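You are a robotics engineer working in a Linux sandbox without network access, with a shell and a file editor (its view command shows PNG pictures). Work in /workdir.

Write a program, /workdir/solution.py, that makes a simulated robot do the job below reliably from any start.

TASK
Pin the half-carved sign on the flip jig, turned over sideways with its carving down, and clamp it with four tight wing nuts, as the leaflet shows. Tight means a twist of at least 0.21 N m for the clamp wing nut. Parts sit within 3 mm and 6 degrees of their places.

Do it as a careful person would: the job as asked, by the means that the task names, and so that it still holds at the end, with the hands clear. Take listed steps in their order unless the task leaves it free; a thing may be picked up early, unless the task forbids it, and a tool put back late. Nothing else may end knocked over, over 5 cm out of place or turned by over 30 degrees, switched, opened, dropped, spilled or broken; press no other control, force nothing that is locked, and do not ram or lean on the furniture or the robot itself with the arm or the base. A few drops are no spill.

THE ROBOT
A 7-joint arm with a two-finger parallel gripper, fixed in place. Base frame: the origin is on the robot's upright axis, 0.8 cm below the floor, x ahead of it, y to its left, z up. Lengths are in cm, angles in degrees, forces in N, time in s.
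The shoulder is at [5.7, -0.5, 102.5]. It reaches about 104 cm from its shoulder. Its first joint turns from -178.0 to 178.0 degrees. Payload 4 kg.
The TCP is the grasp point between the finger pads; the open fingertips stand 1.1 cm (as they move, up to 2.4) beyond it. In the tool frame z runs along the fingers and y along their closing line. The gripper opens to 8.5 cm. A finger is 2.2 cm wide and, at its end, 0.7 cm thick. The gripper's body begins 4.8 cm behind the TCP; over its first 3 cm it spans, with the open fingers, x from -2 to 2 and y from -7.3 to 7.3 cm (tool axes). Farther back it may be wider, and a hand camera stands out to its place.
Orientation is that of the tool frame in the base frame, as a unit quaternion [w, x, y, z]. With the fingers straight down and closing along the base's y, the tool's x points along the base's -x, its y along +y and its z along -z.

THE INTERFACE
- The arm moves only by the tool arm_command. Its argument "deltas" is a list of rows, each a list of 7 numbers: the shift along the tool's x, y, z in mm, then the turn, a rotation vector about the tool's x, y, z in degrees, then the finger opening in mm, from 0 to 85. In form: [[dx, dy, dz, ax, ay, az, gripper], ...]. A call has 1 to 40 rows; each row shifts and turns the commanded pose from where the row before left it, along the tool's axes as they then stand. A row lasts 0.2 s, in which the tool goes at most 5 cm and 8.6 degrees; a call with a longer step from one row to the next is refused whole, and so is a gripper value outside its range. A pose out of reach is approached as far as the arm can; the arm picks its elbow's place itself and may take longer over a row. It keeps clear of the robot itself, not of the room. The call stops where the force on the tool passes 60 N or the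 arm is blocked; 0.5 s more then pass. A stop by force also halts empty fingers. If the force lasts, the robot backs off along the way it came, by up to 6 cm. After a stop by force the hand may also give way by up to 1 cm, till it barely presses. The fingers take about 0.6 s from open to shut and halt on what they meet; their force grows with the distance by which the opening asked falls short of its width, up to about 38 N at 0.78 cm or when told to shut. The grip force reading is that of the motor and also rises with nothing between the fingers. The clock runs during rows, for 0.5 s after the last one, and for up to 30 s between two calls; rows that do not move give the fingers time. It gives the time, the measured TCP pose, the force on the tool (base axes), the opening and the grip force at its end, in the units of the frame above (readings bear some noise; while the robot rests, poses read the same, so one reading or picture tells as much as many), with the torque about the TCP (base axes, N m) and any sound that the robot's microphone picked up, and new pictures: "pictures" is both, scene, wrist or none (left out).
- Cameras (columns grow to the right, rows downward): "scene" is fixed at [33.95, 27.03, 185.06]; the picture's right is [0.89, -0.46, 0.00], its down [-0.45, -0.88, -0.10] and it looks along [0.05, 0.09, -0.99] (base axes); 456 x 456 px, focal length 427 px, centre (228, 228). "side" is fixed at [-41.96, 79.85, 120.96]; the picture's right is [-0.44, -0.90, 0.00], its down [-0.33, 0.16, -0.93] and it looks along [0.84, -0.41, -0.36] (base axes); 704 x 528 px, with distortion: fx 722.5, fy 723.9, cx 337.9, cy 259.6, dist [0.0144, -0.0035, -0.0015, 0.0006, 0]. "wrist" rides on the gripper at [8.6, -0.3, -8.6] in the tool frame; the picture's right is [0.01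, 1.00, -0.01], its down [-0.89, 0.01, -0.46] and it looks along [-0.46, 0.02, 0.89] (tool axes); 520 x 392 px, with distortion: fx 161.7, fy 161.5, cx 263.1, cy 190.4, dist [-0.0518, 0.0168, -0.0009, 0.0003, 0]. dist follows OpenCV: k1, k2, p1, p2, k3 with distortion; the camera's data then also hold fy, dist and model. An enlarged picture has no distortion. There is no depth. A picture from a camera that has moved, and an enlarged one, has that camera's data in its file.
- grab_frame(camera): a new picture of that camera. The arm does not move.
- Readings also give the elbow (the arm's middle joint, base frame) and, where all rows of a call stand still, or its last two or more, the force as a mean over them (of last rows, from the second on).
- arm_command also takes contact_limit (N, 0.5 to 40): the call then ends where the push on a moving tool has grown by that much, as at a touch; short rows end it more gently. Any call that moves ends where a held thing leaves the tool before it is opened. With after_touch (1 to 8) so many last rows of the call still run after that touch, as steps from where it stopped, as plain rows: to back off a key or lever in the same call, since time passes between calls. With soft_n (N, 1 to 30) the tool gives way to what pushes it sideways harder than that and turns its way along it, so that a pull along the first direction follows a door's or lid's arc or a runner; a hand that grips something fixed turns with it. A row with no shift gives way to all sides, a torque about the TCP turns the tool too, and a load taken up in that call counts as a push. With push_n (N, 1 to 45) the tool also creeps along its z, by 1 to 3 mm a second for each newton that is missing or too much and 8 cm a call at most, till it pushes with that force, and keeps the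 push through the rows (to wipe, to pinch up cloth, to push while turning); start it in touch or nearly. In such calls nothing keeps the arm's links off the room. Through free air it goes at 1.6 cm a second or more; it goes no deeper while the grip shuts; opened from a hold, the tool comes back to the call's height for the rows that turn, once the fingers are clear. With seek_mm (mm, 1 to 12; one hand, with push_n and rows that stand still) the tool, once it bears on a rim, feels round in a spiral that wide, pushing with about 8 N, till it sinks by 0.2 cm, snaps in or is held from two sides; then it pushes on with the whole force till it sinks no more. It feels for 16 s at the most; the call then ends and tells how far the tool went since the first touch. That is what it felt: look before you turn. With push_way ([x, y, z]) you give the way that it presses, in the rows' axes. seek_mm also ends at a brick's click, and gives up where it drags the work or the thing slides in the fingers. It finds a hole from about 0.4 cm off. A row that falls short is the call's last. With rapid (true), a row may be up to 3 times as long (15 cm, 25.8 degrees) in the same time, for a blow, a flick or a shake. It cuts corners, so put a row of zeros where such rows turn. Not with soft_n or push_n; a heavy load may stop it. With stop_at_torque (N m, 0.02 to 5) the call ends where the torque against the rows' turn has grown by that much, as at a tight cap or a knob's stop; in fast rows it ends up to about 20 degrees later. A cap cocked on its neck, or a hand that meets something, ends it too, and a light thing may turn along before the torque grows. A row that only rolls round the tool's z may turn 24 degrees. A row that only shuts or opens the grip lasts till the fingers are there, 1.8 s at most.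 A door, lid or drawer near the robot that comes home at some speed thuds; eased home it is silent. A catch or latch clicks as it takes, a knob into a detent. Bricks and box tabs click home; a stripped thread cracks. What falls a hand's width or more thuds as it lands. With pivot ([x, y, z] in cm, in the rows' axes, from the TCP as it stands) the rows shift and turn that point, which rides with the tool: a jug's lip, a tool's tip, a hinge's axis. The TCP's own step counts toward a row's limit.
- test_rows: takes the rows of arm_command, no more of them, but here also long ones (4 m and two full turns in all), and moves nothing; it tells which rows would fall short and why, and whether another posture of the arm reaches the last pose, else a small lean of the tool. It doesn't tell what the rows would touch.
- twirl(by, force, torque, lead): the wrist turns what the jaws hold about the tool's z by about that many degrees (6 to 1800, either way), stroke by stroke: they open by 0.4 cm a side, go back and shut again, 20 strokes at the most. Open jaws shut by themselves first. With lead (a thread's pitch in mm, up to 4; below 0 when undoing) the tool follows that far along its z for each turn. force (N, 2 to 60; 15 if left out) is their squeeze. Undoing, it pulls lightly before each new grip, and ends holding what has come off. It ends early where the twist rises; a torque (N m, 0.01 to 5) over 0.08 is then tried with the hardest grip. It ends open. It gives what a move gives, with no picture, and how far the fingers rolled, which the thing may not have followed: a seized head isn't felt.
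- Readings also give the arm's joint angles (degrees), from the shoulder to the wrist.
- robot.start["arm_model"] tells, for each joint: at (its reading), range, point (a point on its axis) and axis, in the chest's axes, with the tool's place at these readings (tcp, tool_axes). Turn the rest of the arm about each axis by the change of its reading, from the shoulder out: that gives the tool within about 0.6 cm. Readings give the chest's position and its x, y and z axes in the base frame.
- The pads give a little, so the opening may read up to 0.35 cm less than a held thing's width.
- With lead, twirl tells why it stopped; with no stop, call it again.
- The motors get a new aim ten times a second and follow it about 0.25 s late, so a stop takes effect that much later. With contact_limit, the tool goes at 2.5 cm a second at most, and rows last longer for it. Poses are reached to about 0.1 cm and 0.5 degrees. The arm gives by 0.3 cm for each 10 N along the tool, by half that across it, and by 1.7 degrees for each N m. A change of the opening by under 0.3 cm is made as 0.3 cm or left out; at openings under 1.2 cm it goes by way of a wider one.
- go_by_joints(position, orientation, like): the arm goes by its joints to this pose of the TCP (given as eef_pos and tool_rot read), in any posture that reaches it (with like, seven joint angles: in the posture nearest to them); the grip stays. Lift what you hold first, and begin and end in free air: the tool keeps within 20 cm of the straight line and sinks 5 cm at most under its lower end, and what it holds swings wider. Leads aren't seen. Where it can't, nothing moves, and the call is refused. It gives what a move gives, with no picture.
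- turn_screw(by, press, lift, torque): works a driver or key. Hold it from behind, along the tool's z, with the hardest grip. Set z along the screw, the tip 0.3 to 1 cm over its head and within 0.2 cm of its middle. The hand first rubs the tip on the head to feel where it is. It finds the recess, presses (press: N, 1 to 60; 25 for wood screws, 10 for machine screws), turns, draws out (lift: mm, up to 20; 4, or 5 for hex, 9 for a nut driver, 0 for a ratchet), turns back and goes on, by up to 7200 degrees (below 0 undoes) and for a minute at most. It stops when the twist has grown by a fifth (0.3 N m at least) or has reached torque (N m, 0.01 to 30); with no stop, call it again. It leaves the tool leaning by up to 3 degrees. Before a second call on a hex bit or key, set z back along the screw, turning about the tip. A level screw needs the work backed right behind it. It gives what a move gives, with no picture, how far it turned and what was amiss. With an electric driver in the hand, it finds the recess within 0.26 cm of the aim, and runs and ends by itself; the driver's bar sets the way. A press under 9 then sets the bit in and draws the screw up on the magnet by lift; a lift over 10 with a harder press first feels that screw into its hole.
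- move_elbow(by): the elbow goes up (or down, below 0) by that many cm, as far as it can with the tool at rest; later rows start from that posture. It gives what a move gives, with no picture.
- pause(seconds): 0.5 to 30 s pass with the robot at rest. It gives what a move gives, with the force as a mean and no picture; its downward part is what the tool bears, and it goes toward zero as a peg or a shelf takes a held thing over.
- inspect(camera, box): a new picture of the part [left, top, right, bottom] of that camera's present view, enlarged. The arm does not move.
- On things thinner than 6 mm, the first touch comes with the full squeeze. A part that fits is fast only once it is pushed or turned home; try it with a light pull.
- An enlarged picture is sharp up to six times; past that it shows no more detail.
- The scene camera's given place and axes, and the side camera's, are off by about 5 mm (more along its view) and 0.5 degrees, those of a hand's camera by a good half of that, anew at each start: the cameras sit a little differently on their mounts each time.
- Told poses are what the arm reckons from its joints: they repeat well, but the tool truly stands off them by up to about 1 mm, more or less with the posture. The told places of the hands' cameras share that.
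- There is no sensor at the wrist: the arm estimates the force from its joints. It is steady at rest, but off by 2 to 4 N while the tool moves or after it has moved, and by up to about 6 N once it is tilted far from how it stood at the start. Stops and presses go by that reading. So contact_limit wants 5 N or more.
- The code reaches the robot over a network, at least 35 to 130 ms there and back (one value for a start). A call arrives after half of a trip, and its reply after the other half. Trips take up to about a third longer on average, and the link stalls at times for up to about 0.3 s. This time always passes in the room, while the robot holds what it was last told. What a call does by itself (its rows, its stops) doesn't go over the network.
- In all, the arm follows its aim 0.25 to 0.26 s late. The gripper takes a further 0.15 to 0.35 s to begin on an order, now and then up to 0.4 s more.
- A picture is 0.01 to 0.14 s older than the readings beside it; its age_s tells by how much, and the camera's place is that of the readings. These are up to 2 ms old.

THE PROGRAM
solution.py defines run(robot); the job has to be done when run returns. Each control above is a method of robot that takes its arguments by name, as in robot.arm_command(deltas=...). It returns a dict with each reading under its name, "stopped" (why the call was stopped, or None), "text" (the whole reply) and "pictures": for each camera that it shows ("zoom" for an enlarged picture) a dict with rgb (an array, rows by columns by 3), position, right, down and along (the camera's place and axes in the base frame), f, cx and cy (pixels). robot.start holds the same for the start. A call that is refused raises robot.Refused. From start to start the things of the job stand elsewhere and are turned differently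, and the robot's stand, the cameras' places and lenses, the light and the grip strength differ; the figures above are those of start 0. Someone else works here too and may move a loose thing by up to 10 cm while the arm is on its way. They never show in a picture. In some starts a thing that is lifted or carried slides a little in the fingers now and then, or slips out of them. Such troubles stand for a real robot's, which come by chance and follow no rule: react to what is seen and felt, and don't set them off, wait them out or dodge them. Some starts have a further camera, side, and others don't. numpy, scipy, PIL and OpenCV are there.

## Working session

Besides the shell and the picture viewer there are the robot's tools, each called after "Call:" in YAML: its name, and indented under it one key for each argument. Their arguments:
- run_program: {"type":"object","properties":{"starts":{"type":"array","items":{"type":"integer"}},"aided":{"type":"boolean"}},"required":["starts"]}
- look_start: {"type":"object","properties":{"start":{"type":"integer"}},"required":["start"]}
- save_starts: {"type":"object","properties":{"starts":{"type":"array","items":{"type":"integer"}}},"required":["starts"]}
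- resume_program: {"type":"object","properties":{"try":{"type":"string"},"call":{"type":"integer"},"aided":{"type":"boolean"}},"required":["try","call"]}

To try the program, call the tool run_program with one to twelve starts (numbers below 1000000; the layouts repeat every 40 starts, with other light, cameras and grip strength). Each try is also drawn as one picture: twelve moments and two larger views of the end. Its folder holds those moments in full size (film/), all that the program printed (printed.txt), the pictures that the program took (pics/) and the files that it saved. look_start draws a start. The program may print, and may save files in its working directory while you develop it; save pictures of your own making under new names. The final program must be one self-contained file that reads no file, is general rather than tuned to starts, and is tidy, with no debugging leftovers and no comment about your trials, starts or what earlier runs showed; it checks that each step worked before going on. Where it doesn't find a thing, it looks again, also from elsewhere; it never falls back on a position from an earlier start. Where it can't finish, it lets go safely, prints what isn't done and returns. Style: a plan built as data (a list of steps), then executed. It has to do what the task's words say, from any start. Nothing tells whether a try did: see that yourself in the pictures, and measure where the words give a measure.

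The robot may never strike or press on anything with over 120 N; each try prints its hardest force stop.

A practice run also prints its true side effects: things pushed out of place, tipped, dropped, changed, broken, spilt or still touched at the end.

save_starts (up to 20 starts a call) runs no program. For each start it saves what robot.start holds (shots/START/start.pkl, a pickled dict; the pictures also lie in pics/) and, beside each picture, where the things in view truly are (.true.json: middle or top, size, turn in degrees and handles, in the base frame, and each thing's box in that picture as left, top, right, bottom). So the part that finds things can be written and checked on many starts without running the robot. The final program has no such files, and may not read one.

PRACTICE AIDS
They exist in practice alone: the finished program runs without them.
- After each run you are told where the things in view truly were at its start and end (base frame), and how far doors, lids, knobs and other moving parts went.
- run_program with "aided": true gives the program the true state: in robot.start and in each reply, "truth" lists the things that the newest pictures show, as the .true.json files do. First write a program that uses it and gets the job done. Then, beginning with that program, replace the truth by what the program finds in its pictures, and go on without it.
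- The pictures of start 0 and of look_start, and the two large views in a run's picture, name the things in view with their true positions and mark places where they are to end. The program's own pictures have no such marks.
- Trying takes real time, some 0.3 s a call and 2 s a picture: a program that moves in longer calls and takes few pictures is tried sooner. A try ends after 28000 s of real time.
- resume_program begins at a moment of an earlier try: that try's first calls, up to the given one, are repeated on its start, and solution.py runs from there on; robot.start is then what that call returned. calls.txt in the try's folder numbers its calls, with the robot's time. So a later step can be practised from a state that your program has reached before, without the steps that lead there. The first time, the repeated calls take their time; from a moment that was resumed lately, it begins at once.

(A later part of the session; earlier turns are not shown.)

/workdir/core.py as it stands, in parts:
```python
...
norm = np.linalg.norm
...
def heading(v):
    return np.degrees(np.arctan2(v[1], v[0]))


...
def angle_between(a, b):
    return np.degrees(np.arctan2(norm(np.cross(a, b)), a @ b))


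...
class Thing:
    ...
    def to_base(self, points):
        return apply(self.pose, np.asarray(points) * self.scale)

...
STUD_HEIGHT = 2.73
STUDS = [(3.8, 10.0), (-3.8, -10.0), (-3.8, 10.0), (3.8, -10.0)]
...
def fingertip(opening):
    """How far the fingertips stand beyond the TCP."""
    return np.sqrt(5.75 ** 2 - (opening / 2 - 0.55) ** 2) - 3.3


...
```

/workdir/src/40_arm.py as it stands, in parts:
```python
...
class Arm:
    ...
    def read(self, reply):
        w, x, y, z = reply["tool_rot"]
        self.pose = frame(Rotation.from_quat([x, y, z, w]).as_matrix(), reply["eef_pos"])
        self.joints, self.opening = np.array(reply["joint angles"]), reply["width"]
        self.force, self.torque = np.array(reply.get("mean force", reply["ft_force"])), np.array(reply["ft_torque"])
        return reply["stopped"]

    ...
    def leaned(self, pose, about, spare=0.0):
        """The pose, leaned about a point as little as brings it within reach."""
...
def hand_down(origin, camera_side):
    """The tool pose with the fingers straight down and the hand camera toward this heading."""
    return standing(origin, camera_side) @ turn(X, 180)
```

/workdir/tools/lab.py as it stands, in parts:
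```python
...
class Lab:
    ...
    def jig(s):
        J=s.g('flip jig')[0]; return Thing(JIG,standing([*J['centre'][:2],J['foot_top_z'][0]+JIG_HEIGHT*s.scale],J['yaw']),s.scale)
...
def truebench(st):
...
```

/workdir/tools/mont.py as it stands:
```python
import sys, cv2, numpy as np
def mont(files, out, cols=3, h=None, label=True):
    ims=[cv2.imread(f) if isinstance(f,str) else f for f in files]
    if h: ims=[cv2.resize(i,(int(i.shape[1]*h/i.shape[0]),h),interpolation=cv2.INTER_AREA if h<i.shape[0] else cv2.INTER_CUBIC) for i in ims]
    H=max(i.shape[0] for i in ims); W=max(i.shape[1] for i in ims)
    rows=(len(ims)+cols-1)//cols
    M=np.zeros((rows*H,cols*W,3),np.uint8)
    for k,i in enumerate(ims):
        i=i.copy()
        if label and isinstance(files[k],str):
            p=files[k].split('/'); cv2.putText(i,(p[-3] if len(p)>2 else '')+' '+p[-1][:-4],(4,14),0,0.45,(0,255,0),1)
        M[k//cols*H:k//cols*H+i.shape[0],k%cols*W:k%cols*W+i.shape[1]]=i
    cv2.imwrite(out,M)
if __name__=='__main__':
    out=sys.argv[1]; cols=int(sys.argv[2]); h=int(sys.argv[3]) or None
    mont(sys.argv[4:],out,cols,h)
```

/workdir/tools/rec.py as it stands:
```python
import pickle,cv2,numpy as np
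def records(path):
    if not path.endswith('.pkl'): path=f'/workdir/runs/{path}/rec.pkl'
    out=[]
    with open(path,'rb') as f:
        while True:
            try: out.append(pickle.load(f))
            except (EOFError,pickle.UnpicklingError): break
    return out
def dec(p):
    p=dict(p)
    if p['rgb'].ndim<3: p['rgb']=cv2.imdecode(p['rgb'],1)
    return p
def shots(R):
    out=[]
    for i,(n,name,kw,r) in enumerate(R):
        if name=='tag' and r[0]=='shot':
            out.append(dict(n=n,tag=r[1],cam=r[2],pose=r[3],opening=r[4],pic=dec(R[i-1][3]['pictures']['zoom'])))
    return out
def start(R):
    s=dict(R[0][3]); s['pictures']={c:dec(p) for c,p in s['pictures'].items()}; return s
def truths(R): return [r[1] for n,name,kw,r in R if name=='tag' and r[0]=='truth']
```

```bash
cd /workdir && cat src/75_clamps.py src/80_nuts.py src/90_plan.py exp/devbase.py build.py tools/lab.py tools/ed.py tools/show.py tools/notes.sh tools/calls.sh
```

```text
# ---------------------------------------------------------------- clamps

def clamp_yaw(stud):
    """The turn against the jig that points a clamp's long toe at the sign."""
    return 180 if stud[1] > 0 else 0


def clamp_seat(jig, stud):
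    """Where a clamp belongs, with a hair of play to the sign."""
    return jig.place((*stud, 0)) @ turn(Z, clamp_yaw(stud)) @ shift(-0.06 * Y)


def clamp_is_true(bench, stud, across, angle):
    """Measure a clamp against the jig; tell whether it is within so many cm and degrees of its seat."""
    clamp = bench.fitted[CLAMP, stud]
    view = view_from(bench, clamp.middle, [heading(bench.arm.pose[:3, 0])], clamp.radius + 1, but=clamp)
    seen = fit_around(clamp, [view], slack(0.4, 0.02, 0.5, 5), 1.2)
    del bench.fitted[CLAMP, stud]
    if seen.score < SURE[CLAMP]:
        raise Trouble("a clamp doesn't lie flat over its stud")
    view.screens = []
    bench.loose.append(seen)
    try:
        off = inv(clamp_seat(look_at_jig(bench, seen.origin), stud)) @ seen.pose
    finally:
        bench.fitted[CLAMP, stud] = bench.loose.pop()
    DEBUG('clamp', seen.score, off[:3, 3], turn_vector(np.eye(4), off))
    return norm(off[:2, 3]) < across and abs(heading(off[:3, 0])) < angle


def set_clamp(bench, stud):
    """Bring the held clamp, which is over its stud, to its seat and let go of it."""
    seat = clamp_seat(bench.jig, stud)
    pose = bench.arm.leaned(seat @ inv(bench.held.pose), seat[:3, 3])
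    lift = 0.1 + seat[2, 3] - bench.held.at(pose @ bench.held.pose).corners[:, 2].min()
    bench.arm.settle(shift(lift * Z) @ pose, [bench.held.origin])
    bench.fitted[CLAMP, stud] = bench.held.at(seat)
    let_go(bench)


def thread_clamp(bench, stud):
    """Fetch a clamp and lower it over a stud, a little back from the sign."""
    arm, mouth = bench.arm, np.array([*stud, STUD_HEIGHT]) + 0.45 * np.sign(stud[1]) * Y
    go(bench, shift(2 * Z) @ fetch(bench, CLAMP, [bench.jig.place(mouth) @ turn(Z, clamp_yaw(stud))]))
    for seek in (0, 2, 3):
        pose = line_up(bench, mouth, clamp_yaw(stud))
        if seek:
            arm.press(8, seek)
        floor = pose[2, 3] - STUD_HEIGHT * bench.scale
        arm.reach(shift((floor + 0.3 - arm.aim[2, 3]) * Z) @ arm.aim, 0.2)
        if arm.pose[2, 3] < floor + 0.7:
            return
        DEBUG('clamp stuck', seek, arm.pose[2, 3] - floor)
        arm.move(shift(2 * Z) @ pose, 0.6)
    raise Trouble("a clamp doesn't go over its stud")


def fit_clamp(bench, stud):
    """Put a clamp over a stud, with its long toe on the sign."""
    if (CLAMP, stud) not in bench.fitted:
        thread_clamp(bench, stud)
        set_clamp(bench, stud)
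    for _ in range(3):
        if clamp_is_true(bench, stud, 0.16, 3):
            return
        clamp = bench.fitted.pop((CLAMP, stud))
        bench.loose.append(clamp)
        grasp(bench, clamp)
        set_clamp(bench, stud)
    raise Trouble("a clamp doesn't stay in its place")


# ---------------------------------------------------------------- wing nuts

TIGHT = 0.55  # N m as read; this leaves room for the reading's error over the 0.21 N m that are asked


def roll(angle, rows, sink=0.0):
    """Rows that roll the tool clockwise, as seen from behind, while it sinks along its axis."""
    return [[0, 0, sink / rows, 0, 0, angle / rows]] * rows


def start_nut(bench, stud):
    """Set a nut on a stud and give it its first turn."""
    arm, mouth = bench.arm, (*stud, STUD_HEIGHT)
    seats = [bench.jig.place(mouth) @ turn(Z, yaw) for yaw in range(0, 360, 15)]
    go(bench, shift(2 * Z) @ fetch(bench, NUT, seats, wound=110))
    for _ in range(3):
        pose = line_up(bench, mouth)
        arm.press(6)
        arm.command(roll(240, 24), push_n=5, pivot=bench.held.origin.tolist(), stop_at_torque=0.5)
        DEBUG('started', arm.pose[:3, 3] - pose[:3, 3])
        if arm.pose[2, 3] < pose[2, 3] - 0.03:
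            break
        arm.step(shift(2 * Z) @ arm.aim, 0.3)
        go(bench, shift(2 * Z) @ pose)
    else:
        raise Trouble("a nut doesn't take its thread")
    check_grip(bench, NUT)
    nut = arm.pose @ bench.held.pose
    bench.fitted[NUT, stud] = bench.held.at(standing([*bench.jig.to_base(mouth)[:2], nut[2, 3]], heading(nut[:3, 0])))
    arm.grip(4.2)
    bench.held = None


def tighten(arm, start):
    """Turn the nut on in small steps, bearing on it so that the jig stays put, to the end of the half turn
    that began at the start pose. Tell whether it got tight."""
    for _ in range(30):
        arm.command(roll(7, 2) + roll(0, 2), push_n=10)
        DEBUG('tq', arm.torque[2])
        if arm.torque[2] > TIGHT:
            return True
        if (heading(start[:3, 0]) - heading(arm.pose[:3, 0])) % 360 > (175 if arm.torque[2] < 0.25 else 205):
            break
    return False


def wind_nut(bench, stud):
    """Wind a nut down till it is tight, in half turns, with its wings loosely between the fingers."""
    arm, size, nut = bench.arm, bench.scale, bench.fitted[NUT, stud]
    gap, seat = 1.6 * size, bench.jig.origin[2] + CLAMP_HEIGHT * size

    def fork(side):
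        tips = nut.to_base(0.65 * Z)
        return arm.leaned(hand_down(tips + fingertip(gap) * Z, side), tips + 0.3 * Z)

    def unwound(side):
        posture = arm.posture(fork(side))
        return abs(posture[0][6] - 75) if posture else np.inf

    side = min((heading(nut.pose[:3, 0]) + half for half in (0, 180)), key=unwound)
    if arm.miss(fork(side)) < 2:
        arm.swing_to(fork(side))
    else:
        go(bench, fork(side))
    for stroke in range(16):
        arm.step(fork(side))
        start = arm.pose
        if arm.command([[0] * 6 + [gap]] + roll(180, 8, PITCH * size / 2), stop_at_torque=0.3) and tighten(arm, start):
            proud = arm.pose[2, 3] - fingertip(gap) - 0.3 * size - seat
            DEBUG('tight', stroke, proud)
            arm.command(roll(-12, 2, -0.3))
            nut.pose = standing([*nut.origin[:2], seat], heading(arm.pose[:3, 0]) + 20)
            let_go(bench)
            return proud
        arm.command([[0] * 6 + [4.2]] + roll(-180, 8))
        nut.pose = shift(-min(PITCH * size / 2, nut.origin[2] - seat) * Z) @ nut.pose
    del bench.fitted[NUT, stud]
    raise Trouble("a nut doesn't get tight")


def fit_nut(bench, stud):
    """Screw a wing nut down tight on a clamp."""
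    if (NUT, stud) not in bench.fitted:
        start_nut(bench, stud)
    if wind_nut(bench, stud) > 0.35:
        raise Trouble("a nut has jammed short of its clamp")
    if not clamp_is_true(bench, stud, 0.3, 6):
        raise Trouble("a clamp has shifted under its nut")


# ---------------------------------------------------------------- the plan

Step = namedtuple("Step", "name action arguments")

PLAN = ([Step("find the things", survey, ())]
        + [Step(f"put in pin {k}", fit_pin, (hole,)) for k, hole in enumerate(HOLES, 1)]
        + [Step("turn the sign over onto the pins", fit_sign, ())]
        + [Step(f"put on clamp {k}", fit_clamp, (stud,)) for k, stud in enumerate(STUDS, 1)]
        + [Step(f"screw down nut {k}", fit_nut, (stud,)) for k, stud in enumerate(STUDS, 1)])

ATTEMPTS = 5


def free_hand(bench):
    """Lift the hand clear of the work and put down what it holds."""
    arm = bench.arm
    if bench.held and arm.opening < 0.25:
        bench.held = None
    if not bench.held:
        arm.grip(min(arm.opening + 1, 8.5))
    arm.step(arm.raised(arm.pose, arm.pose[2, 3] + 3), 0.5)
    if bench.held and bench.held.shape is SIGN:
        rest_sign(bench, shift((bench.stand.corners[:, 2].max() - bench.level + SIGN_HALF[2] * bench.scale) * Z)
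                  @ bench.stand.pose)
    elif bench.held:
        lay_down(bench)
    straighten_up(bench)
    arm.rise(bench.safe_height + 4)


def carry_out(bench, step):
    """Try a step; after trouble, free the hand, look over the bench and try again. Tell whether it was done."""
    for attempt in range(ATTEMPTS):
        try:
            if attempt:
                free_hand(bench)
            if attempt and step.action is not survey:
                survey_again(bench)
            step.action(bench, *step.arguments)
            checkpoint(bench, step.name)
            return True
        except (Trouble, bench.arm.robot.Refused) as trouble:
            print(f"{step.name}: {trouble}")
            DEBUG('TROUBLE', str(trouble)); checkpoint(bench, 'trouble')
    return False


def run(robot):
    robot = Spy(robot)
    bench = Bench(Arm(robot))
    left = list(PLAN)
    RESUME(bench, left)
    while left and carry_out(bench, left[0]):
        del left[0]
    try:
        free_hand(bench)
    except (Trouble, robot.Refused) as trouble:
        print(f"clearing the hand: {trouble}")
    report(bench, PIN, SIGN, CLAMP, NUT, camera='wrist')
    print("Not done: " + ", ".join(step.name for step in left) if left else "The sign is pinned and clamped.")
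import time, pickle, os, sys
SPY=[]
def DEBUG(*a): SPY[0].note("#",*[np.round(x,2) if isinstance(x,(list,float,np.ndarray)) else x for x in a])
np.set_printoptions(precision=3, suppress=True, linewidth=200)
class Spy:
    def __init__(s,robot):
        SPY.append(s); s.r=robot; s.start=robot.start; s.Refused=robot.Refused; s.n=0; s.t0=time.time(); s.truth=robot.start.get('truth'); s.log=open('log.txt','w'); s.last=robot.start
        s.start=dict(robot.start); s.start['pictures']=dict(s.start.get('pictures',{}))
        for c in ('scene','wrist'):
            if c not in s.start['pictures']: s.start['pictures'][c]=robot.grab_frame(camera=c)['pictures'][c]; s.n+=1
        s.rec=open('rec.pkl','wb'); s.save('start',{},s.start)
    def save(s,name,kw,r):
        if isinstance(r,dict):
            r=dict(r); r['pictures']={c:{**p,'rgb':cv2.imencode('.jpg',p['rgb'],[cv2.IMWRITE_JPEG_QUALITY,97,cv2.IMWRITE_JPEG_SAMPLING_FACTOR,cv2.IMWRITE_JPEG_SAMPLING_FACTOR_444])[1]} for c,p in r.get('pictures',{}).items()}
        pickle.dump((s.n,name,kw,r),s.rec); s.rec.flush()
    def note(s,*a):
        print(f'[{s.n}]',*a,file=s.log,flush=True)
    def tag(s,*a): s.save('tag',{},a)
    def __getattr__(s,name):
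        def call(**kw):
            s.n+=1
            try: r=getattr(s.r,name)(**kw)
            except s.Refused as e:
                s.note('REFUSED',name,e); s.save(name,kw,str(e)); raise
            if r.get('truth'): s.truth=r['truth']
            s.save(name,kw,r)
            if 'eef_pos' in r:
                s.last=r
                o={k:v for k,v in kw.items() if k not in('deltas','position','orientation','like')}
                x={k:v for k,v in r.items() if k not in('text','truth','pictures','chest position','chest axes','elbow','tool_rot','stopped','clock','eef_pos','ft_force','ft_torque','width','finger_force','joint angles','mean force') and not k.startswith(('joints allow','stopped'))}
                s.note('   .',name[:3],len(kw.get('deltas',())),o or '',f"t={r['clock']}/{time.time()-s.t0:.0f}",r['eef_pos'],'F',r['ft_force'],'M',r['ft_torque'],'w',r['width'],'q',[round(q) for q in r['joint angles']],(r['stopped'] or '')[:70],x or '')
            return r
        return call
    def alltruth(s):
        out=[]
        for c in s.start['pictures']:
            for th in s.grab_frame(camera=c)['truth']:
                if not any(o['name']==th['name'] and o['centre']==th['centre'] for o in out): out.append(th)
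        return out
NAMES={JIG:'flip jig',SIGN:'half-carved sign',BOARD:'clamp board',CLAMP:'toe clamp',NUT:'clamp wing nut',PIN:'dowel pin',LEAFLET:'leaflet'}
def versus(t,T):
    c=[x for x in T or () if x['name']==NAMES.get(t.shape,'batten board')]
    s=f"{NAMES.get(t.shape,'?').split()[-1]} sc={t.score:.2f} tilt={t.tilt:.1f}"
    if c:
        x=min(c,key=lambda x:norm(t.middle-x['centre'])); s+=f"/{x['tilt']} ERR {(t.middle-x['centre']).round(2)} {wrap(heading(t.pose[:3,0])-x['yaw']):.0f}"
    else: s+=f" m={t.middle.round(2)} yaw={heading(t.pose[:3,0]):.1f}"
    return s
SHAPES=dict(JIG=JIG,SIGN=SIGN,BOARD=BOARD,CLAMP=CLAMP,NUT=NUT,PIN=PIN,LEAFLET=LEAFLET)
def dump(x):
    if isinstance(x,Shape): return ('S',next((k for k,v in SHAPES.items() if v is x),None) or [s.tolist() for s in x.solids])
    if isinstance(x,Thing): return ('T',dump(x.shape),x.pose.tolist(),float(x.scale),float(x.score))
    if isinstance(x,np.ndarray): return ('A',x.tolist())
    if isinstance(x,dict): return ('D',[(dump(k),dump(v)) for k,v in x.items()])
    if isinstance(x,(list,tuple,set)): return (type(x).__name__,[dump(v) for v in x])
    return ('V',x.item() if isinstance(x,np.generic) else x)
def load(x):
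    k=x[0]
    if k=='S': return SHAPES[x[1]] if isinstance(x[1],str) else Shape(x[1],step=2.0)
    if k=='T': t=Thing(load(x[1]),np.array(x[2]),x[3]); t.score=x[4]; return t
    if k=='A': return np.array(x[1])
    if k=='D': return {load(a):load(b) for a,b in x[1]}
    if k=='V': return x[1]
    return dict(list=list,tuple=tuple,set=set)[k](load(v) for v in x[1])
def checkpoint(b,name=''):
    a=b.arm; SPY[0].tag('state',dump(({k:v for k,v in vars(b).items() if k not in('arm','first_chart')},a.scene.fix,a.wrist.fix,a.asked_opening))); SPY[0].note('# STATE',name)
def restore(b,st):
    a=b.arm; d,a.scene.fix,a.wrist.fix,a.asked_opening=load(st); vars(b).update(d)
def CHECK(*things):
    for t in things: SPY[0].note('# CHECK',versus(t,SPY[0].truth))
def report(b,*shapes,camera='scene'):
    r=SPY[0]
    if r.truth is None: return
    T=r.grab_frame(camera=camera)['truth']; J=[t for t in T if t['name']=='flip jig']
    P=inv(standing([*J[0]['centre'][:2],J[0]['foot_top_z'][0]+JIG_HEIGHT*b.scale],heading(b.jig.pose[:3,0]))) if J else inv(b.jig.pose)
    for t in T:
        p=apply(P,t['centre'])/b.scale
        if t['name'] in [NAMES[s] for s in shapes] and (abs(p[0])<9 and abs(p[1])<14): r.note('# TRUE',t['name'].split()[-1],p.round(2) if t not in J else (t['centre']-b.jig.middle).round(2),round(wrap(t['yaw']-heading(b.jig.pose[:3,0]))),t['tilt'],{k:v for k,v in t.items() if k not in('name','centre','yaw','tilt','size','foot_top_z','box')} or '')
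def RESUME(b,left):
    if 'STATE' in globals():
        restore(b,STATE); n=globals().get('SKIP') or 1+len(b.fitted); del left[:n]
    if 'HOOK' in globals(): HOOK(b,left)
import glob,sys
sys.path.append('/workdir/tools')
src=''.join(open(f).read() for f in sorted(glob.glob('/workdir/src/*.py')))
open('/workdir/core.py','w').write(src)
extra=''
for f in sys.argv[1:]:
    if ':' in f:
        from rec import records
        run,n=f.split(':'); extra+='STATE='+repr([r[3][1] for r in records(run) if r[1]=='tag' and r[3][0]=='state' and r[0]<=int(n)][-1])+'\n'
    else: extra+=open(f).read()+'\n'
open('/workdir/solution.py','w').write(src.rstrip('\n')+'\n'+('\n\n'+extra if extra else ''))
import sys,os,time; sys.path[:0]=['/workdir','/workdir/tools']
import glob
exec(''.join(open(f).read() for f in sorted(glob.glob('/workdir/src/*.py'))))
from rec import records,dec,shots,start as rstart,truths
from mont import mont
np.set_printoptions(precision=3, suppress=True, linewidth=200)
class Fake:
    def __init__(s,st): s.start=st
class Lab:
    def __init__(s,name):
        s.R=records(name); s.S=shots(s.R); s.arm=Arm(Fake(rstart(s.R))); T=truths(s.R); s.T=T[0] if T else None
        for sh in s.S:
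            sh['view']=View(getattr(s.arm,sh['cam']),sh['pic'],[Thing((hand_shape if sh['cam']=='scene' else fingers_shape)(round(sh['opening'],1)),sh['pose'])]); sh['view'].rgb=sh['pic']['rgb']
    def g(s,n): return [t for t in s.T if t['name']==n]
    def views(s,tag,cam=None): return [sh['view'] for sh in s.S if sh['tag']==tag and cam in (None,sh['cam'])]
    @property
    def scale(s): return s.g('flip jig')[0]['size'][1]/28
    def jig(s):
        J=s.g('flip jig')[0]; return Thing(JIG,standing([*J['centre'][:2],J['foot_top_z'][0]+JIG_HEIGHT*s.scale],J['yaw']),s.scale)
def draw(view,things,k=2,col=(0,255,0),crop=None):
    im=cv2.resize(view.rgb[:,:,::-1],None,fx=k,fy=k,interpolation=cv2.INTER_CUBIC)
    for t in things:
        ch=view.visible(t)
        for p in view.project(t.edges(ch)[0]): cv2.circle(im,tuple(np.round(((p+.5)*k-.5)*16).astype(int)),14,col,-1,cv2.LINE_AA,4)
    if crop:
        c=((view.project(things[0].middle)+.5)*k).astype(int); im=cv2.getRectSubPix(im,(crop,crop),tuple(map(float,c)))
    return im
def desc(t): return f"o={t.origin} yaw={heading(t.pose[:3,0]):.1f} tilt={t.tilt:.1f} s={t.scale:.3f} sc={t.score:.2f}"
def fixd(c): return f"{c.fix[:3,3]} {Rotation.from_matrix(c.fix[:3,:3]).as_rotvec(degrees=True)}"
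def calib(L):
    j=L.jig(); V=L.views('jigw'); w=L.arm.wrist
    P=L.views('pads')[0]; sh=[s for s in L.S if s['tag']=='pads'][0]; P.screens=[]
    pads=Thing(pads_shape(6.025),sh['pose']); res=[]
    for a,b in product((-.4,0,.4),repeat=2):
        w.fix=shift((a,b,0)); adjust([(pads,P)],{w:w.doubt},.25); res.append((rate(pads,[P]),w.fix))
    w.fix=max(res,key=lambda r:r[0])[1]
    for k in range(3): adjust([(j,v) for v in V]+[(pads,P)],{j:slack(1,1,0.1,2,.0001),w:w.doubt},.4 if k<2 else .2)
    W=L.views('jig'); js=best_of([fit(j.at(shift((a,b,0))@j.pose),W,slack(1,1,1,2),.6) for a,b in product((-1,0,1),repeat=2)])
    L.arm.scene.fix=inv(W[0].told)@j.pose@inv(js.pose)@W[0].told
    L.J=j; return j
def guess(L,t):
    sh={'toe clamp':CLAMP,'clamp wing nut':NUT,'dowel pin':PIN}[t['name']]
    th=Thing(sh,standing(np.zeros(3),t['yaw']),L.scale); th.pose=shift(t['centre']-th.middle)@th.pose; return th
_d=open('/workdir/exp/devbase.py').read(); exec(_d[_d.index('NAMES='):])
class Replay:
    """moves are replayed in order; inspects take the nearest recorded box before the next move"""
    class Refused(Exception): pass
    def __init__(s,name):
        s.R=[r for r in records(name)]; s.T=(truths(s.R) or [None])[0]; s.R=[r for r in s.R if r[1] not in('tag','grab_frame')]; s.start=rstart(s.R); s.i=1; s.n=0
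    def inspect(s,camera,box):
        j=s.i; c=[]
        while j<len(s.R) and s.R[j][1] in('inspect','test_rows'):
            if s.R[j][2].get('camera')==camera: c.append(s.R[j])
            j+=1
        r=min(c,key=lambda r:np.abs(np.array(r[2]['box'])-box).sum()); s.n=r[0]
        return {'pictures':{'zoom':dec(r[3]['pictures']['zoom'])}}
    def __getattr__(s,name):
        def call(**kw):
            while s.R[s.i][1]!=name: s.i+=1
            r=s.R[s.i]; s.i+=1; s.n=r[0]
            if isinstance(r[3],str): raise s.Refused(r[3])
            return r[3]
        return call
_vi=View.__init__
def _vinit(s,c,p,*a): _vi(s,c,p,*a); s.rgb=p['rgb']
View.__init__=_vinit
def DEBUG(*a): print('#',*a)
def truebench(st):
    import pickle
    from truth import truth
    T=truth(st); T2=truth(st+40 if st<40 else st-40); g=lambda n:[t for t in T if t['name']==n] or [t for t in T2 if t['name']==n]
    b=Bench(Arm(Fake(pickle.load(open(f'/workdir/shots/{st}/start.pkl','rb')))))
    J=g('flip jig')[0]; s=b.scale=J['size'][1]/28; b.level=J['foot_top_z'][0]
    b.jig=Thing(JIG,standing([*J['centre'][:2],b.level+JIG_HEIGHT*s],J['yaw']),s)
    def mk(sh,t,sc=s,dy=0):
        th=Thing(sh,standing(np.zeros(3),t['yaw']+dy),sc); th.pose=shift(t['centre']-th.middle)@th.pose; return th
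    b.board=mk(BOARD,g('clamp board')[0]) if g('clamp board') else None; b.sign=mk(SIGN,g('half-carved sign')[0])
    b.stand=mk(stand_shape(5.7),g('batten board')[0],1) if g('batten board') else Thing(stand_shape(5.7), standing([*b.sign.origin[:2], b.level], heading(b.sign.origin) - 120))
    if g('leaflet'): b.leaflet=mk(LEAFLET,g('leaflet')[0],1)
    b.loose=[mk(CLAMP,t,s,180) for t in g('toe clamp')]+[mk(NUT,t) for t in g('clamp wing nut')]
    return b
class Run:
    """a recorded run: bench at a checkpoint, views by call number, truths"""
    def __init__(s,name,n=10**6):
        s.R=records(name); s.a=Arm(Fake(rstart(s.R))); s.b=Bench(s.a); s.state(n)
    def state(s,n):
        st=[r[3][1] for r in s.R if r[1]=='tag' and r[3][0]=='state']; ns=[r[0] for r in s.R if r[1]=='tag' and r[3][0]=='state']
        restore(s.b,([x for x,k in zip(st,ns) if k<=n] or st[:1])[-1]); return s.b
    def view(s,n,screens=()):
        s.a.read([r[3] for r in s.R if r[0]<=n and isinstance(r[3],dict) and 'eef_pos' in r[3]][-1])
        r=[r for r in s.R if r[0]==n and r[1]=='inspect'][0]; c=r[2]['camera']
        return View(getattr(s.a,c),dec(r[3]['pictures']['zoom']),[Thing((fingers_shape if c=='wrist' else hand_shape)(round(s.a.opening,1)),s.a.pose),*screens])
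    def true(s,name,n=10**6):
        for r in s.R[::-1]:
            if r[0]<=n and isinstance(r[3],dict):
                c=[t for t in r[3].get('truth') or () if t['name']==name]
                if c: return c
def sub(p,*pairs):
    p='/workdir/'+p; s=open(p).read()
    for a,b in zip(pairs[::2],pairs[1::2]):
        assert s.count(a)==1,(s.count(a),a); s=s.replace(a,b)
    open(p,'w').write(s)
def between(p,a,b,new):
    p='/workdir/'+p; s=open(p).read(); assert s.count(a)==1,(s.count(a),a); i=s.index(a); j=s.index(b,i+len(a)) if b else len(s)
    open(p,'w').write(s[:i]+new+s[j:])
import sys; sys.path.append('/workdir/tools')
from rec import records,dec
from mont import mont
import cv2
ims=[]
for a in sys.argv[3:]:
    run,ns=a.split(':'); R={r[0]:r for r in records(run) if r[1]=='inspect'}
    for n in ns.split(','):
        im=dec(R[int(n)][3]['pictures']['zoom'])['rgb'][:,:,::-1].copy(); cv2.putText(im,f'{run[9:]}:{n}',(4,20),0,.7,(0,255,0),2); ims.append(im)
mont(ims,'/workdir/view/m.png',int(sys.argv[1]),int(sys.argv[2]))
for d in "$@"; do echo "== $d"; grep "#" runs/$d/log.txt | sed 's/ cam .*//; s/  */ /g; s/# //; s/\[ /[/g; s/ \]/]/g' | cut -c1-130 | tr '\n' ';'; echo; done
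awk -v a=$2 -v b=$3 '{n=substr($1,2)+0; if(n>=a&&n<=b)print}' runs/$1/log.txt | sed "s/  */ /g; s/ q \[[^]]*\]//; s/t=\([0-9]*\)[0-9./]*/t\1/; s/ \. / /; s/[,']//g; s/{stops so far[^}]*}//; s/contact_limit: /cl/; s/stopped in row/!/" | cut -c1-${4:-150}
```

View /workdir/start0/pics/000_side.png

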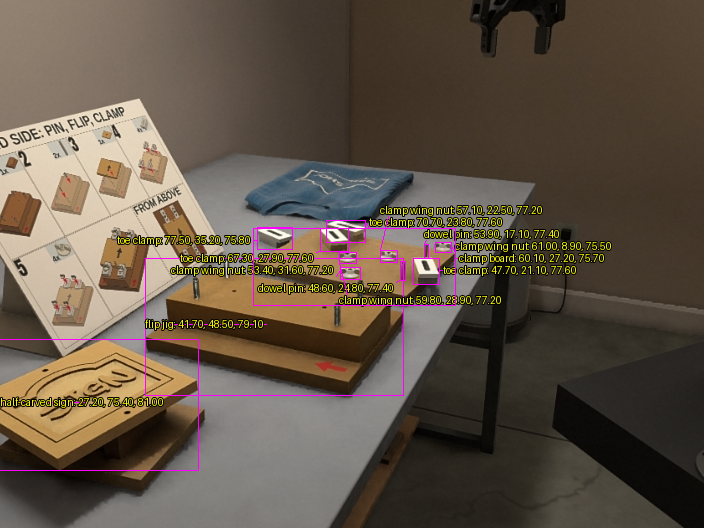

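```bash
cd /workdir && cat > /tmp/far.py <<'E'
exec(open('/workdir/tools/lab.py').read())
for st in list(range(20))+list(range(40,60)):
    try: b=truebench(st)
    except Exception as e: print(st,e); continue
    a=b.arm; out=[]
    for stud in STUDS:
        p=b.jig.to_base((*stud,STUD_HEIGHT))
        pose=hand_down(p+(0.25+fingertip(2.9))*Z,heading(p-a.shoulder))
        l=a.leaned(pose,p)
        out.append((round(norm((p-a.shoulder)[:2]),1),round(angle_between(l[:3,2],-Z),1)))
    print(st,round(b.scale,3),round(b.level-a.shoulder[2],1),'jig r',round(norm((b.jig.origin-a.shoulder)[:2]),1),max(out))
E
python3 /tmp/far.py | sed 's/np.float64//g'; python3 build.py exp/devbase.py
```

```text
0 1.036 -27.7 jig r 60.2 ((71.2), (0.0))
1 1.046 -28.0 jig r 49.6 ((60.6), (0.0))
2 1.018 -28.5 jig r 59.3 ((70.1), (0.0))
3 1.021 -28.7 jig r 62.8 ((73.3), (3.0))
4 1.079 -27.6 jig r 52.2 ((63.6), (0.0))
5 1.064 -29.4 jig r 50.1 ((61.4), (0.0))
6 0.968 -29.2 jig r 57.8 ((67.9), (0.0))
7 0.943 -29.1 jig r 52.6 ((62.6), (0.0))
8 1.029 -27.6 jig r 52.7 ((63.7), (0.0))
9 1.025 -29.0 jig r 57.8 ((68.7), (0.0))
10 1.021 -28.9 jig r 52.6 ((63.0), (0.0))
11 1.046 -28.4 jig r 46.7 ((57.8), (0.0))
12 1.032 -29.4 jig r 50.7 ((61.6), (0.0))
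13 1.007 -29.3 jig r 46.8 ((57.2), (0.0))
14 1.057 -27.8 jig r 60.1 ((65.4), (0.0))
15 0.993 -28.2 jig r 59.3 ((69.5), (0.0))
16 0.982 -29.0 jig r 45.7 ((56.2), (0.0))
17 0.954 -29.0 jig r 46.5 ((56.6), (0.0))
18 0.971 -28.3 jig r 52.3 ((62.4), (0.0))
19 1.036 -28.9 jig r 51.4 ((62.4), (0.0))
40 1.036 -27.7 jig r 60.2 ((71.2), (0.0))
41 1.046 -28.0 jig r 49.6 ((60.6), (0.0))
42 1.018 -28.5 jig r 59.3 ((70.1), (0.0))
43 1.021 -28.7 jig r 62.8 ((73.3), (3.0))
44 1.079 -27.6 jig r 52.2 ((63.6), (0.0))
45 1.064 -29.4 jig r 50.1 ((61.4), (0.0))
46 0.968 -29.2 jig r 57.7 ((67.9), (0.0))
47 0.943 -29.1 jig r 52.6 ((62.5), (0.0))
48 1.029 -27.6 jig r 52.7 ((63.7), (0.0))
49 1.025 -29.0 jig r 57.8 ((68.7), (0.0))
50 1.021 -28.9 jig r 52.6 ((63.0), (0.0))
51 1.046 -28.4 jig r 46.7 ((57.8), (0.0))
52 1.032 -29.4 jig r 50.8 ((61.7), (0.0))
53 1.007 -29.3 jig r 46.8 ((57.2), (0.0))
54 1.057 -27.8 jig r 60.1 ((65.4), (0.0))
55 0.993 -28.2 jig r 59.2 ((69.5), (0.0))
56 0.982 -29.0 jig r 45.7 ((56.2), (0.0))
57 0.954 -29.0 jig r 46.5 ((56.5), (0.0))
58 0.971 -28.3 jig r 52.3 ((62.4), (0.0))
59 1.036 -28.9 jig r 51.4 ((62.4), (0.0))
```

Call:
run_program:
  starts: [0,2,5,16]
  aided: true

```text
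start 0: the program ran to its end; ended at 331 s after 283 calls; force stops 0; side effects: none; picture: runs/025_start0/film.png
truly, at the start (base frame, cm): flip jig middle [41.7, 48.5, 79.1], turned -49.0 degrees; half-carved sign middle [27.2, 75.4, 81.0], turned -62.0 degrees; dowel pin middle [48.6, 24.8, 77.4], turned 136.0 degrees; dowel pin middle [53.9, 17.1, 77.4], turned 160.0 degrees; toe clamp middle [47.7, 21.1, 77.6], turned -114.0 degrees; toe clamp middle [70.7, 23.8, 77.6], turned 114.0 degrees; toe clamp middle [77.5, 35.2, 75.8], turned -74.0 degrees; toe clamp middle [67.3, 27.9, 77.6], turned 82.0 degrees; clamp wing nut middle [53.4, 31.6, 77.2], turned 57.0 degrees; clamp wing nut middle [59.8, 28.9, 77.2], turned 58.0 degrees; clamp wing nut middle [61.0, 8.9, 75.5], turned -123.0 degrees; clamp wing nut middle [57.1, 22.5, 77.2], turned -155.0 degrees; clamp board middle [60.1, 27.2, 75.7], turned -55.0 degrees
truly, at the end (base frame, cm): flip jig middle [41.7, 48.5, 79.1], turned -49.0 degrees; half-carved sign middle [27.2, 75.4, 81.0], turned -62.0 degrees; dowel pin middle [47.6, 55.1, 80.9], turned -55.0 degrees; dowel pin middle [48.3, 53.2, 80.9], turned 127.0 degrees; toe clamp middle [47.7, 21.1, 77.6], turned -114.0 degrees; toe clamp middle [70.7, 23.8, 77.6], turned 114.0 degrees; toe clamp middle [77.5, 35.2, 75.8], turned -74.0 degrees; toe clamp middle [67.3, 27.9, 77.6], turned 82.0 degrees; clamp wing nut middle [53.4, 31.6, 77.2], turned 57.0 degrees; clamp wing nut middle [59.8, 28.9, 77.2], turned 58.0 degrees; clamp wing nut middle [61.0, 8.9, 75.5], turned -123.0 degrees; clamp wing nut middle [57.1, 22.5, 77.2], turned -155.0 degrees; leaflet middle [69.2, 67.2, 88.1], turned -47.0 degrees; clamp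 board middle [60.1, 27.2, 75.7], turned -55.0 degrees; batten board middle [27.5, 73.8, 77.6], turned -44.0 degrees
put in pin 1: a pin isn't home in its hole
put in pin 1: there is no pin in the hole
put in pin 1: there is no pin in the hole
put in pin 1: the hand doesn't hold the part
put in pin 1: the hand doesn't hold the part
Not done: put in pin 1, put in pin 2, turn the sign over onto the pins, put on clamp 1, put on clamp 2, put on clamp 3, put on clamp 4, screw down nut 1, screw down nut 2, screw down nut 3, screw down nut 4

start 2: the program ran to its end; ended at 322 s after 219 calls; force stops 0; side effects: none; picture: runs/025_start2/film.png
truly, at the start (base frame, cm): flip jig middle [42.6, 46.7, 78.2], turned -50.0 degrees; half-carved sign middle [22.7, 56.4, 80.1], turned -16.0 degrees; dowel pin middle [49.6, 23.3, 76.5], turned 3.0 degrees; dowel pin middle [56.7, 17.4, 76.5], turned -148.0 degrees; toe clamp middle [53.8, 36.0, 76.7], turned 60.0 degrees; toe clamp middle [60.2, 14.3, 76.7], turned 19.0 degrees; toe clamp middle [64.4, 37.1, 76.7], turned -89.0 degrees; toe clamp middle [66.5, 26.3, 76.7], turned -136.0 degrees; clamp wing nut middle [52.6, 21.5, 76.4], turned 78.0 degrees; clamp wing nut middle [47.9, 26.4, 76.4], turned -174.0 degrees; clamp wing nut middle [68.4, 18.4, 74.6], turned -173.0 degrees; clamp wing nut middle [73.3, 23.6, 74.6], turned 29.0 degrees; batten board middle [23.3, 59.0, 76.8], turned -35.0 degrees
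truly, at the end (base frame, cm): flip jig middle [42.6, 46.7, 78.2], turned -50.0 degrees; half-carved sign middle [22.7, 56.4, 80.1], turned -16.0 degrees; dowel pin middle [47.8, 51.1, 80.9], turned 24.0 degrees; dowel pin middle [56.7, 17.4, 76.5], turned -148.0 degrees; toe clamp middle [53.8, 36.0, 76.7], turned 60.0 degrees; toe clamp middle [60.2, 14.3, 76.7], turned 19.0 degrees; toe clamp middle [64.4, 37.1, 76.7], turned -89.0 degrees; toe clamp middle [66.5, 26.3, 76.7], turned -136.0 degrees; clamp wing nut middle [52.6, 21.5, 76.4], turned 78.0 degrees; clamp wing nut middle [47.9, 26.4, 76.4], turned -174.0 degrees; clamp wing nut middle [68.4, 18.4, 74.6], turned -173.0 degrees; clamp wing nut middle [73.3, 23.6, 74.6], turned 29.0 degrees; leaflet middle [63.3, 64.0, 87.2], turned -50.0 degrees; batten board middle [23.3, 59.0, 76.8], turned -35.0 degrees; clamp board middle [60.0, 28.6, 74.8], turned -40.0 degrees
put in pin 1: a pin isn't home in its hole
put in pin 1: a pin isn't home in its hole
put in pin 1: a pin isn't home in its hole
put in pin 1: a pin isn't home in its hole
put in pin 1: a pin isn't home in its hole
Not done: put in pin 1, put in pin 2, turn the sign over onto the pins, put on clamp 1, put on clamp 2, put on clamp 3, put on clamp 4, screw down nut 1, screw down nut 2, screw down nut 3, screw down nut 4

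start 5: the program ran to its end; ended at 1420 s after 927 calls; force stops 0; side effects: none; picture: runs/025_start5/film.png
truly, at the start (base frame, cm): flip jig middle [35.7, 40.3, 77.6], turned -50.0 degrees; half-carved sign middle [13.4, 59.7, 79.9], turned 117.0 degrees; dowel pin middle [39.6, 18.4, 75.8], turned 38.0 degrees; dowel pin middle [44.9, 10.4, 75.8], turned 34.0 degrees; toe clamp middle [52.2, 30.0, 76.0], turned -160.0 degrees; toe clamp middle [58.6, 23.3, 76.0], turned -1.0 degrees; toe clamp middle [66.0, 36.0, 74.2], turned 130.0 degrees; toe clamp middle [58.0, 13.4, 76.0], turned -28.0 degrees; clamp wing nut middle [40.4, 14.0, 75.6], turned 128.0 degrees; clamp wing nut middle [47.3, 17.1, 75.6], turned 87.0 degrees; clamp wing nut middle [51.8, 6.1, 73.8], turned 58.0 degrees; clamp wing nut middle [45.4, 6.3, 75.6], turned 162.0 degrees; clamp board middle [51.6, 20.5, 74.0], turned -57.0 degrees
truly, at the end (base frame, cm): flip jig middle [33.0, 41.0, 77.6], turned -44.0 degrees; half-carved sign middle [32.9, 40.9, 79.7], turned 137.0 degrees; dowel pin middle [37.7, 46.0, 79.7], turned 65.0 degrees; dowel pin middle [28.1, 35.9, 79.7], turned 78.0 degrees; toe clamp middle [37.4, 51.4, 80.1], turned -44.0 degrees; toe clamp middle [22.7, 36.0, 80.1], turned 136.0 degrees; toe clamp middle [28.5, 30.4, 80.1], turned 135.0 degrees; toe clamp middle [43.2, 46.0, 80.1], turned -37.0 degrees; clamp wing nut middle [43.2, 45.9, 81.8], turned 46.0 degrees; clamp wing nut middle [49.1, 18.7, 75.6], turned 110.0 degrees; clamp wing nut middle [51.8, 6.1, 73.8], turned 58.0 degrees; clamp wing nut middle [45.4, 6.3, 75.6], turned 162.0 degrees; clamp board middle [51.6, 20.5, 74.0], turned -57.0 degrees
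put in pin 1: a pin isn't home in its hole
put in pin 2: a pin isn't home in its hole
screw down nut 1: a clamp has shifted under its nut
screw down nut 1: a clamp has shifted under its nut
screw down nut 1: a nut doesn't get tight
screw down nut 1: a nut doesn't take its thread
screw down nut 1: a nut doesn't take its thread
Not done: screw down nut 1, screw down nut 2, screw down nut 3, screw down nut 4

start 16: the program ran to its end; ended at 1437 s after 1027 calls; force stops 0; side effects: none; picture: runs/025_start16/film.png
truly, at the start (base frame, cm): flip jig middle [39.3, 31.3, 77.6], turned 109.0 degrees; half-carved sign middle [19.9, 50.6, 80.0], turned -43.0 degrees; dowel pin middle [48.5, 9.3, 75.9], turned -58.0 degrees; dowel pin middle [53.5, 2.0, 75.9], turned 59.0 degrees; toe clamp middle [58.4, 18.5, 76.1], turned -165.0 degrees; toe clamp middle [64.8, 0.3, 74.4], turned 117.0 degrees; toe clamp middle [77.2, 8.6, 74.7], turned -143.0 degrees; toe clamp middle [57.0, 5.1, 76.1], turned 49.0 degrees; clamp wing nut middle [51.8, 11.7, 75.8], turned 8.0 degrees; clamp wing nut middle [48.4, 5.4, 75.8], turned 38.0 degrees; clamp wing nut middle [53.6, -6.6, 74.1], turned -8.0 degrees; clamp wing nut middle [72.1, 1.1, 74.1], turned 99.0 degrees; clamp board middle [59.5, 11.5, 74.3], turned -55.0 degrees
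truly, at the end (base frame, cm): flip jig middle [41.7, 29.3, 77.6], turned 118.0 degrees; half-carved sign middle [41.7, 29.3, 79.6], turned -62.0 degrees; dowel pin middle [35.9, 26.2, 79.6], turned -22.0 degrees; dowel pin middle [47.4, 32.3, 79.6], turned 115.0 degrees; toe clamp middle [52.2, 30.7, 79.9], turned -61.0 degrees; toe clamp middle [48.7, 37.3, 79.9], turned -62.0 degrees; toe clamp middle [34.8, 21.4, 79.9], turned 118.0 degrees; toe clamp middle [31.2, 28.0, 79.9], turned 118.0 degrees; clamp wing nut middle [51.8, 11.7, 75.8], turned 8.0 degrees; clamp wing nut middle [31.3, 28.0, 81.5], turned -55.0 degrees; clamp wing nut middle [53.6, -6.6, 74.1], turned -8.0 degrees; clamp wing nut middle [61.9, 13.2, 75.8], turned 110.0 degrees; clamp board middle [59.5, 11.5, 74.3], turned -55.0 degrees; leaflet middle [76.9, 42.5, 86.7], turned -48.0 degrees
put in pin 2: a pin isn't home in its hole
put in pin 2: a pin isn't home in its hole
screw down nut 1: a nut doesn't get tight
screw down nut 1: a nut doesn't take its thread
screw down nut 1: a nut doesn't take its thread
screw down nut 1: a nut doesn't take its thread
screw down nut 1: a nut doesn't take its thread
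Not done: screw down nut 1, screw down nut 2, screw down nut 3, screw down nut 4
```

```bash
cd /workdir && bash tools/notes.sh 025_start0 025_start2 | cut -c1-1500; n=$(grep -n "whole" runs/025_start2/log.txt | head -1 | sed 's/.*\[\([0-9]*\)\] #.*/\1/'); bash tools/calls.sh 025_start2 $n $((n+32)) 190
```

```text
== 025_start0
[29] STATE find the things;[53] CHECK pin sc=0.80 tilt=0.3/0 ERR [-0.06 -0.07 0.06] 165;[65] whole 0.71 0.71 [-0. -0. -0.02];[85] proud 0.76;[85] TROUBLE a pin isn't home in its hole;[85] STATE trouble;[110] proud -2.21;[110] TROUBLE there is no pin in the hole;[110] STATE trouble;[150] CHECK pin sc=0.63 tilt=0.7/0 ERR [-0.04 -0.02 0.02] 145;[162] whole 0.67 0.67 [0. -0. -0.];[184] proud -2.2;[184] TROUBLE there is no pin in the hole;[184] STATE trouble;[224] CHECK pin sc=0.63 tilt=91.3/90 ERR [-0.03 -0.03 -0.] -1;[230] TROUBLE the hand doesn't hold the part;[230] STATE trouble;[271] CHECK pin sc=0.61 tilt=90.0/90 ERR [0. -0.01 0.02] -0;[279] TROUBLE the hand doesn't hold the part;[279] STATE trouble;[283] TRUE pin [-1.06 8.5 0.24] -6 90 ;[283] TRUE pin [0.77 7.8 0.24] 176 90 ;
== 025_start2
[30] STATE find the things;[63] CHECK pin sc=0.69 tilt=0.4/0 ERR [-0.01 0.03 0.01] 138;[75] whole 0.72 0.72 [-0. 0. -0.04];[96] proud 0.73;[96] TROUBLE a pin isn't home in its hole;[96] STATE trouble;[126] proud 0.68;[126] TROUBLE a pin isn't home in its hole;[126] STATE trouble;[155] proud 0.66;[155] TROUBLE a pin isn't home in its hole;[155] STATE trouble;[185] proud 0.6;[185] TROUBLE a pin isn't home in its hole;[185] STATE trouble;[215] proud 0.54;[215] TROUBLE a pin isn't home in its hole;[215] STATE trouble;[219] TRUE pin [-0. 6.71 1.14] 74 5 ;
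[75] # whole 0.72 0.72 [-0. 0. -0.04]
[76] arm 3 t86 [47.77 51.02 84.62] F [-0.2 1.9 0.0] M [-0.28 0.08 0.04] w 0.61 
[77] arm 1 t87 [47.79 51.03 84.17] F [0.3 1.3 0.6] M [-0.2 0.09 0.24] w 0.61 
[78] arm 8 {push_n: 14 push_way: [0.005006420409407276 0.0132205473086743 0.9999000714489144]} t89 [47.78 51.04 83.7] F [-1.6 -3.4 13.5] M [-0.21 0.34 0.13] w 0.61 
[79] arm 9 {push_n: 22 push_way: [0.004184961717792885 0.015043078724845765 0.9998780885077437]} t92 [47.82 51.05 83.34] F [-5.1 -6.1 21.6] M [-0.34 0.18 0.09] w 0.61 
[80] arm 9 {push_n: 6 push_way: [0.002362306226435646 0.014221802967272462 0.999896074514573]} t94 [47.82 51.05 83.34] F [-0.8 0.4 6.3] M [-0.11 0.02 0.09] w 0.61 
[81] arm 2 t96 [47.81 51.05 83.33] F [-0.3 0.6 1.0] M [-0.1 0.01 0.13] w 1.79 
[82] arm 4 t97 [47.77 50.97 86.42] F [0.1 0.7 1.4] M [-0.16 -0.05 -0.03] w 1.79 
[83] arm 1 t98 [47.74 50.9 87.39] F [0.5 -0.1 0.2] M [-0.06 0.15 0.06] w 1.79 
[84] arm 2 t99 [47.74 50.94 87.48] F [0.9 -0.5 0.9] M [0.14 0.13 -0.01] w 0.0 
[85] arm 1 t100 [47.76 51.06 86.61] F [0.1 0.6 2.2] M [-0.04 0.0 0.08] w 0.0 
[86] arm 11 {cl7} t102 [47.73 51.04 85.56] F [-0.3 0.3 3.6] M [-0.06 -0.05 0.04] w 0.0 ! 8: the force on the tool changed by as much as was aske 
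[87] arm 8 {push_n: 10 push_way: [-0.0018485527172624615 -0.0007642285043227924 0.9999979994018211]} t104 [47.75 51.07 85.53] F [-0.9 0.0 10.5] M [-0.07 -0.01 0.04] w 0.0 
[88] arm 9 {push_n: 20 push_way: [-0.0063098298506566895 -0.00044412879735123193 0.9999799941983174]} t107 [47.89 51.21 85.48] F [-1.2 -1.0 20.3] M [-0.15 -0.06 -0.01] w 0.0 
[89] arm 9 {push_n: 30 push_way: [-0.015223151659998962 0.00021581784973482513 0.9998840978214389]} t109 [47.91 51.22 85.47] F [-3.8 -3.6 30.4] M [-0.23 -0.03 -0.01] w 0.0 
[90] arm 9 {push_n: 38 push_way: [-0.02045596845788083 0.0023644587049887677 0.9997879588640197]} t112 [47.9 51.23 85.46] F [-4.2 -5.2 37.3] M [-0.3 -0.02 -0.03] w 0.0 
[91] arm 9 {push_n: 45 push_way: [-0.026009252271530746 9.608590079531083e-05 0.9996616975576166]} t114 [47.9 51.22 85.45] F [-5.0 -6.0 44.6] M [-0.28 -0.02 0.01] w 0.0 
[92] arm 4 t115 [47.88 51.22 85.45] F [-4.3 -5.8 46.7] M [-0.26 -0.04 0.0] w 0.0 
[93] arm 4 t117 [47.88 51.21 85.44] F [-4.3 -5.6 49.0] M [-0.22 -0.04 0.01] w 0.0 
[94] arm 4 t119 [47.86 51.19 85.52] F [-1.3 -1.9 7.3] M [-0.09 -0.02 0.02] w 0.0 ! 4: the arm was blocked; the commanded pose is now the m 
[95] arm 4 t120 [47.87 51.21 85.51] F [-0.7 -0.9 8.3] M [-0.1 -0.03 0.01] w 0.0 
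[96] arm 2 t121 [47.83 51.18 88.18] F [-0.9 0.9 2.6] M [-0.11 -0.05 -0.12] w 0.0 
[96] # proud 0.73
[96] # TROUBLE a pin isnt home in its hole
[96] # STATE trouble
[97] arm 2 t122 [47.85 51.17 88.18] F [-0.8 0.8 2.2] M [-0.1 -0.04 -0.13] w 0.99 
[98] arm 6 t124 [47.88 51.18 91.06] F [1.9 1.6 1.2] M [-0.3 0.38 -0.09] w 0.99 
[99] arm 2 t125 [47.87 51.16 94.42] F [0.6 1.5 1.6] M [-0.23 0.22 -0.03] w 0.99 
[100] arm 2 t126 [47.84 51.19 99.9] F [0.6 0.4 1.4] M [-0.06 0.12 0.03] w 0.99 
[101] arm 3 t127 [47.24 50.47 106.78] F [1.6 0.4 -1.3] M [-0.02 0.25 0.16] w 0.99 
[102] go_ 0 t133 [23.78 -25.39 106.98] F [2.2 0.8 1.0] M [-0.01 0.33 -0.03] w 0.99 
[103] arm 2 t134 [23.79 -25.45 101.98] F [0.4 0.2 0.5] M [-0.08 -0.02 0.1] w 0.99 
[106] arm 1 t135 [23.79 -25.45 101.98] F [0.6 0.4 0.1] M [-0.08 0.06 0.12] w 0.99 
```

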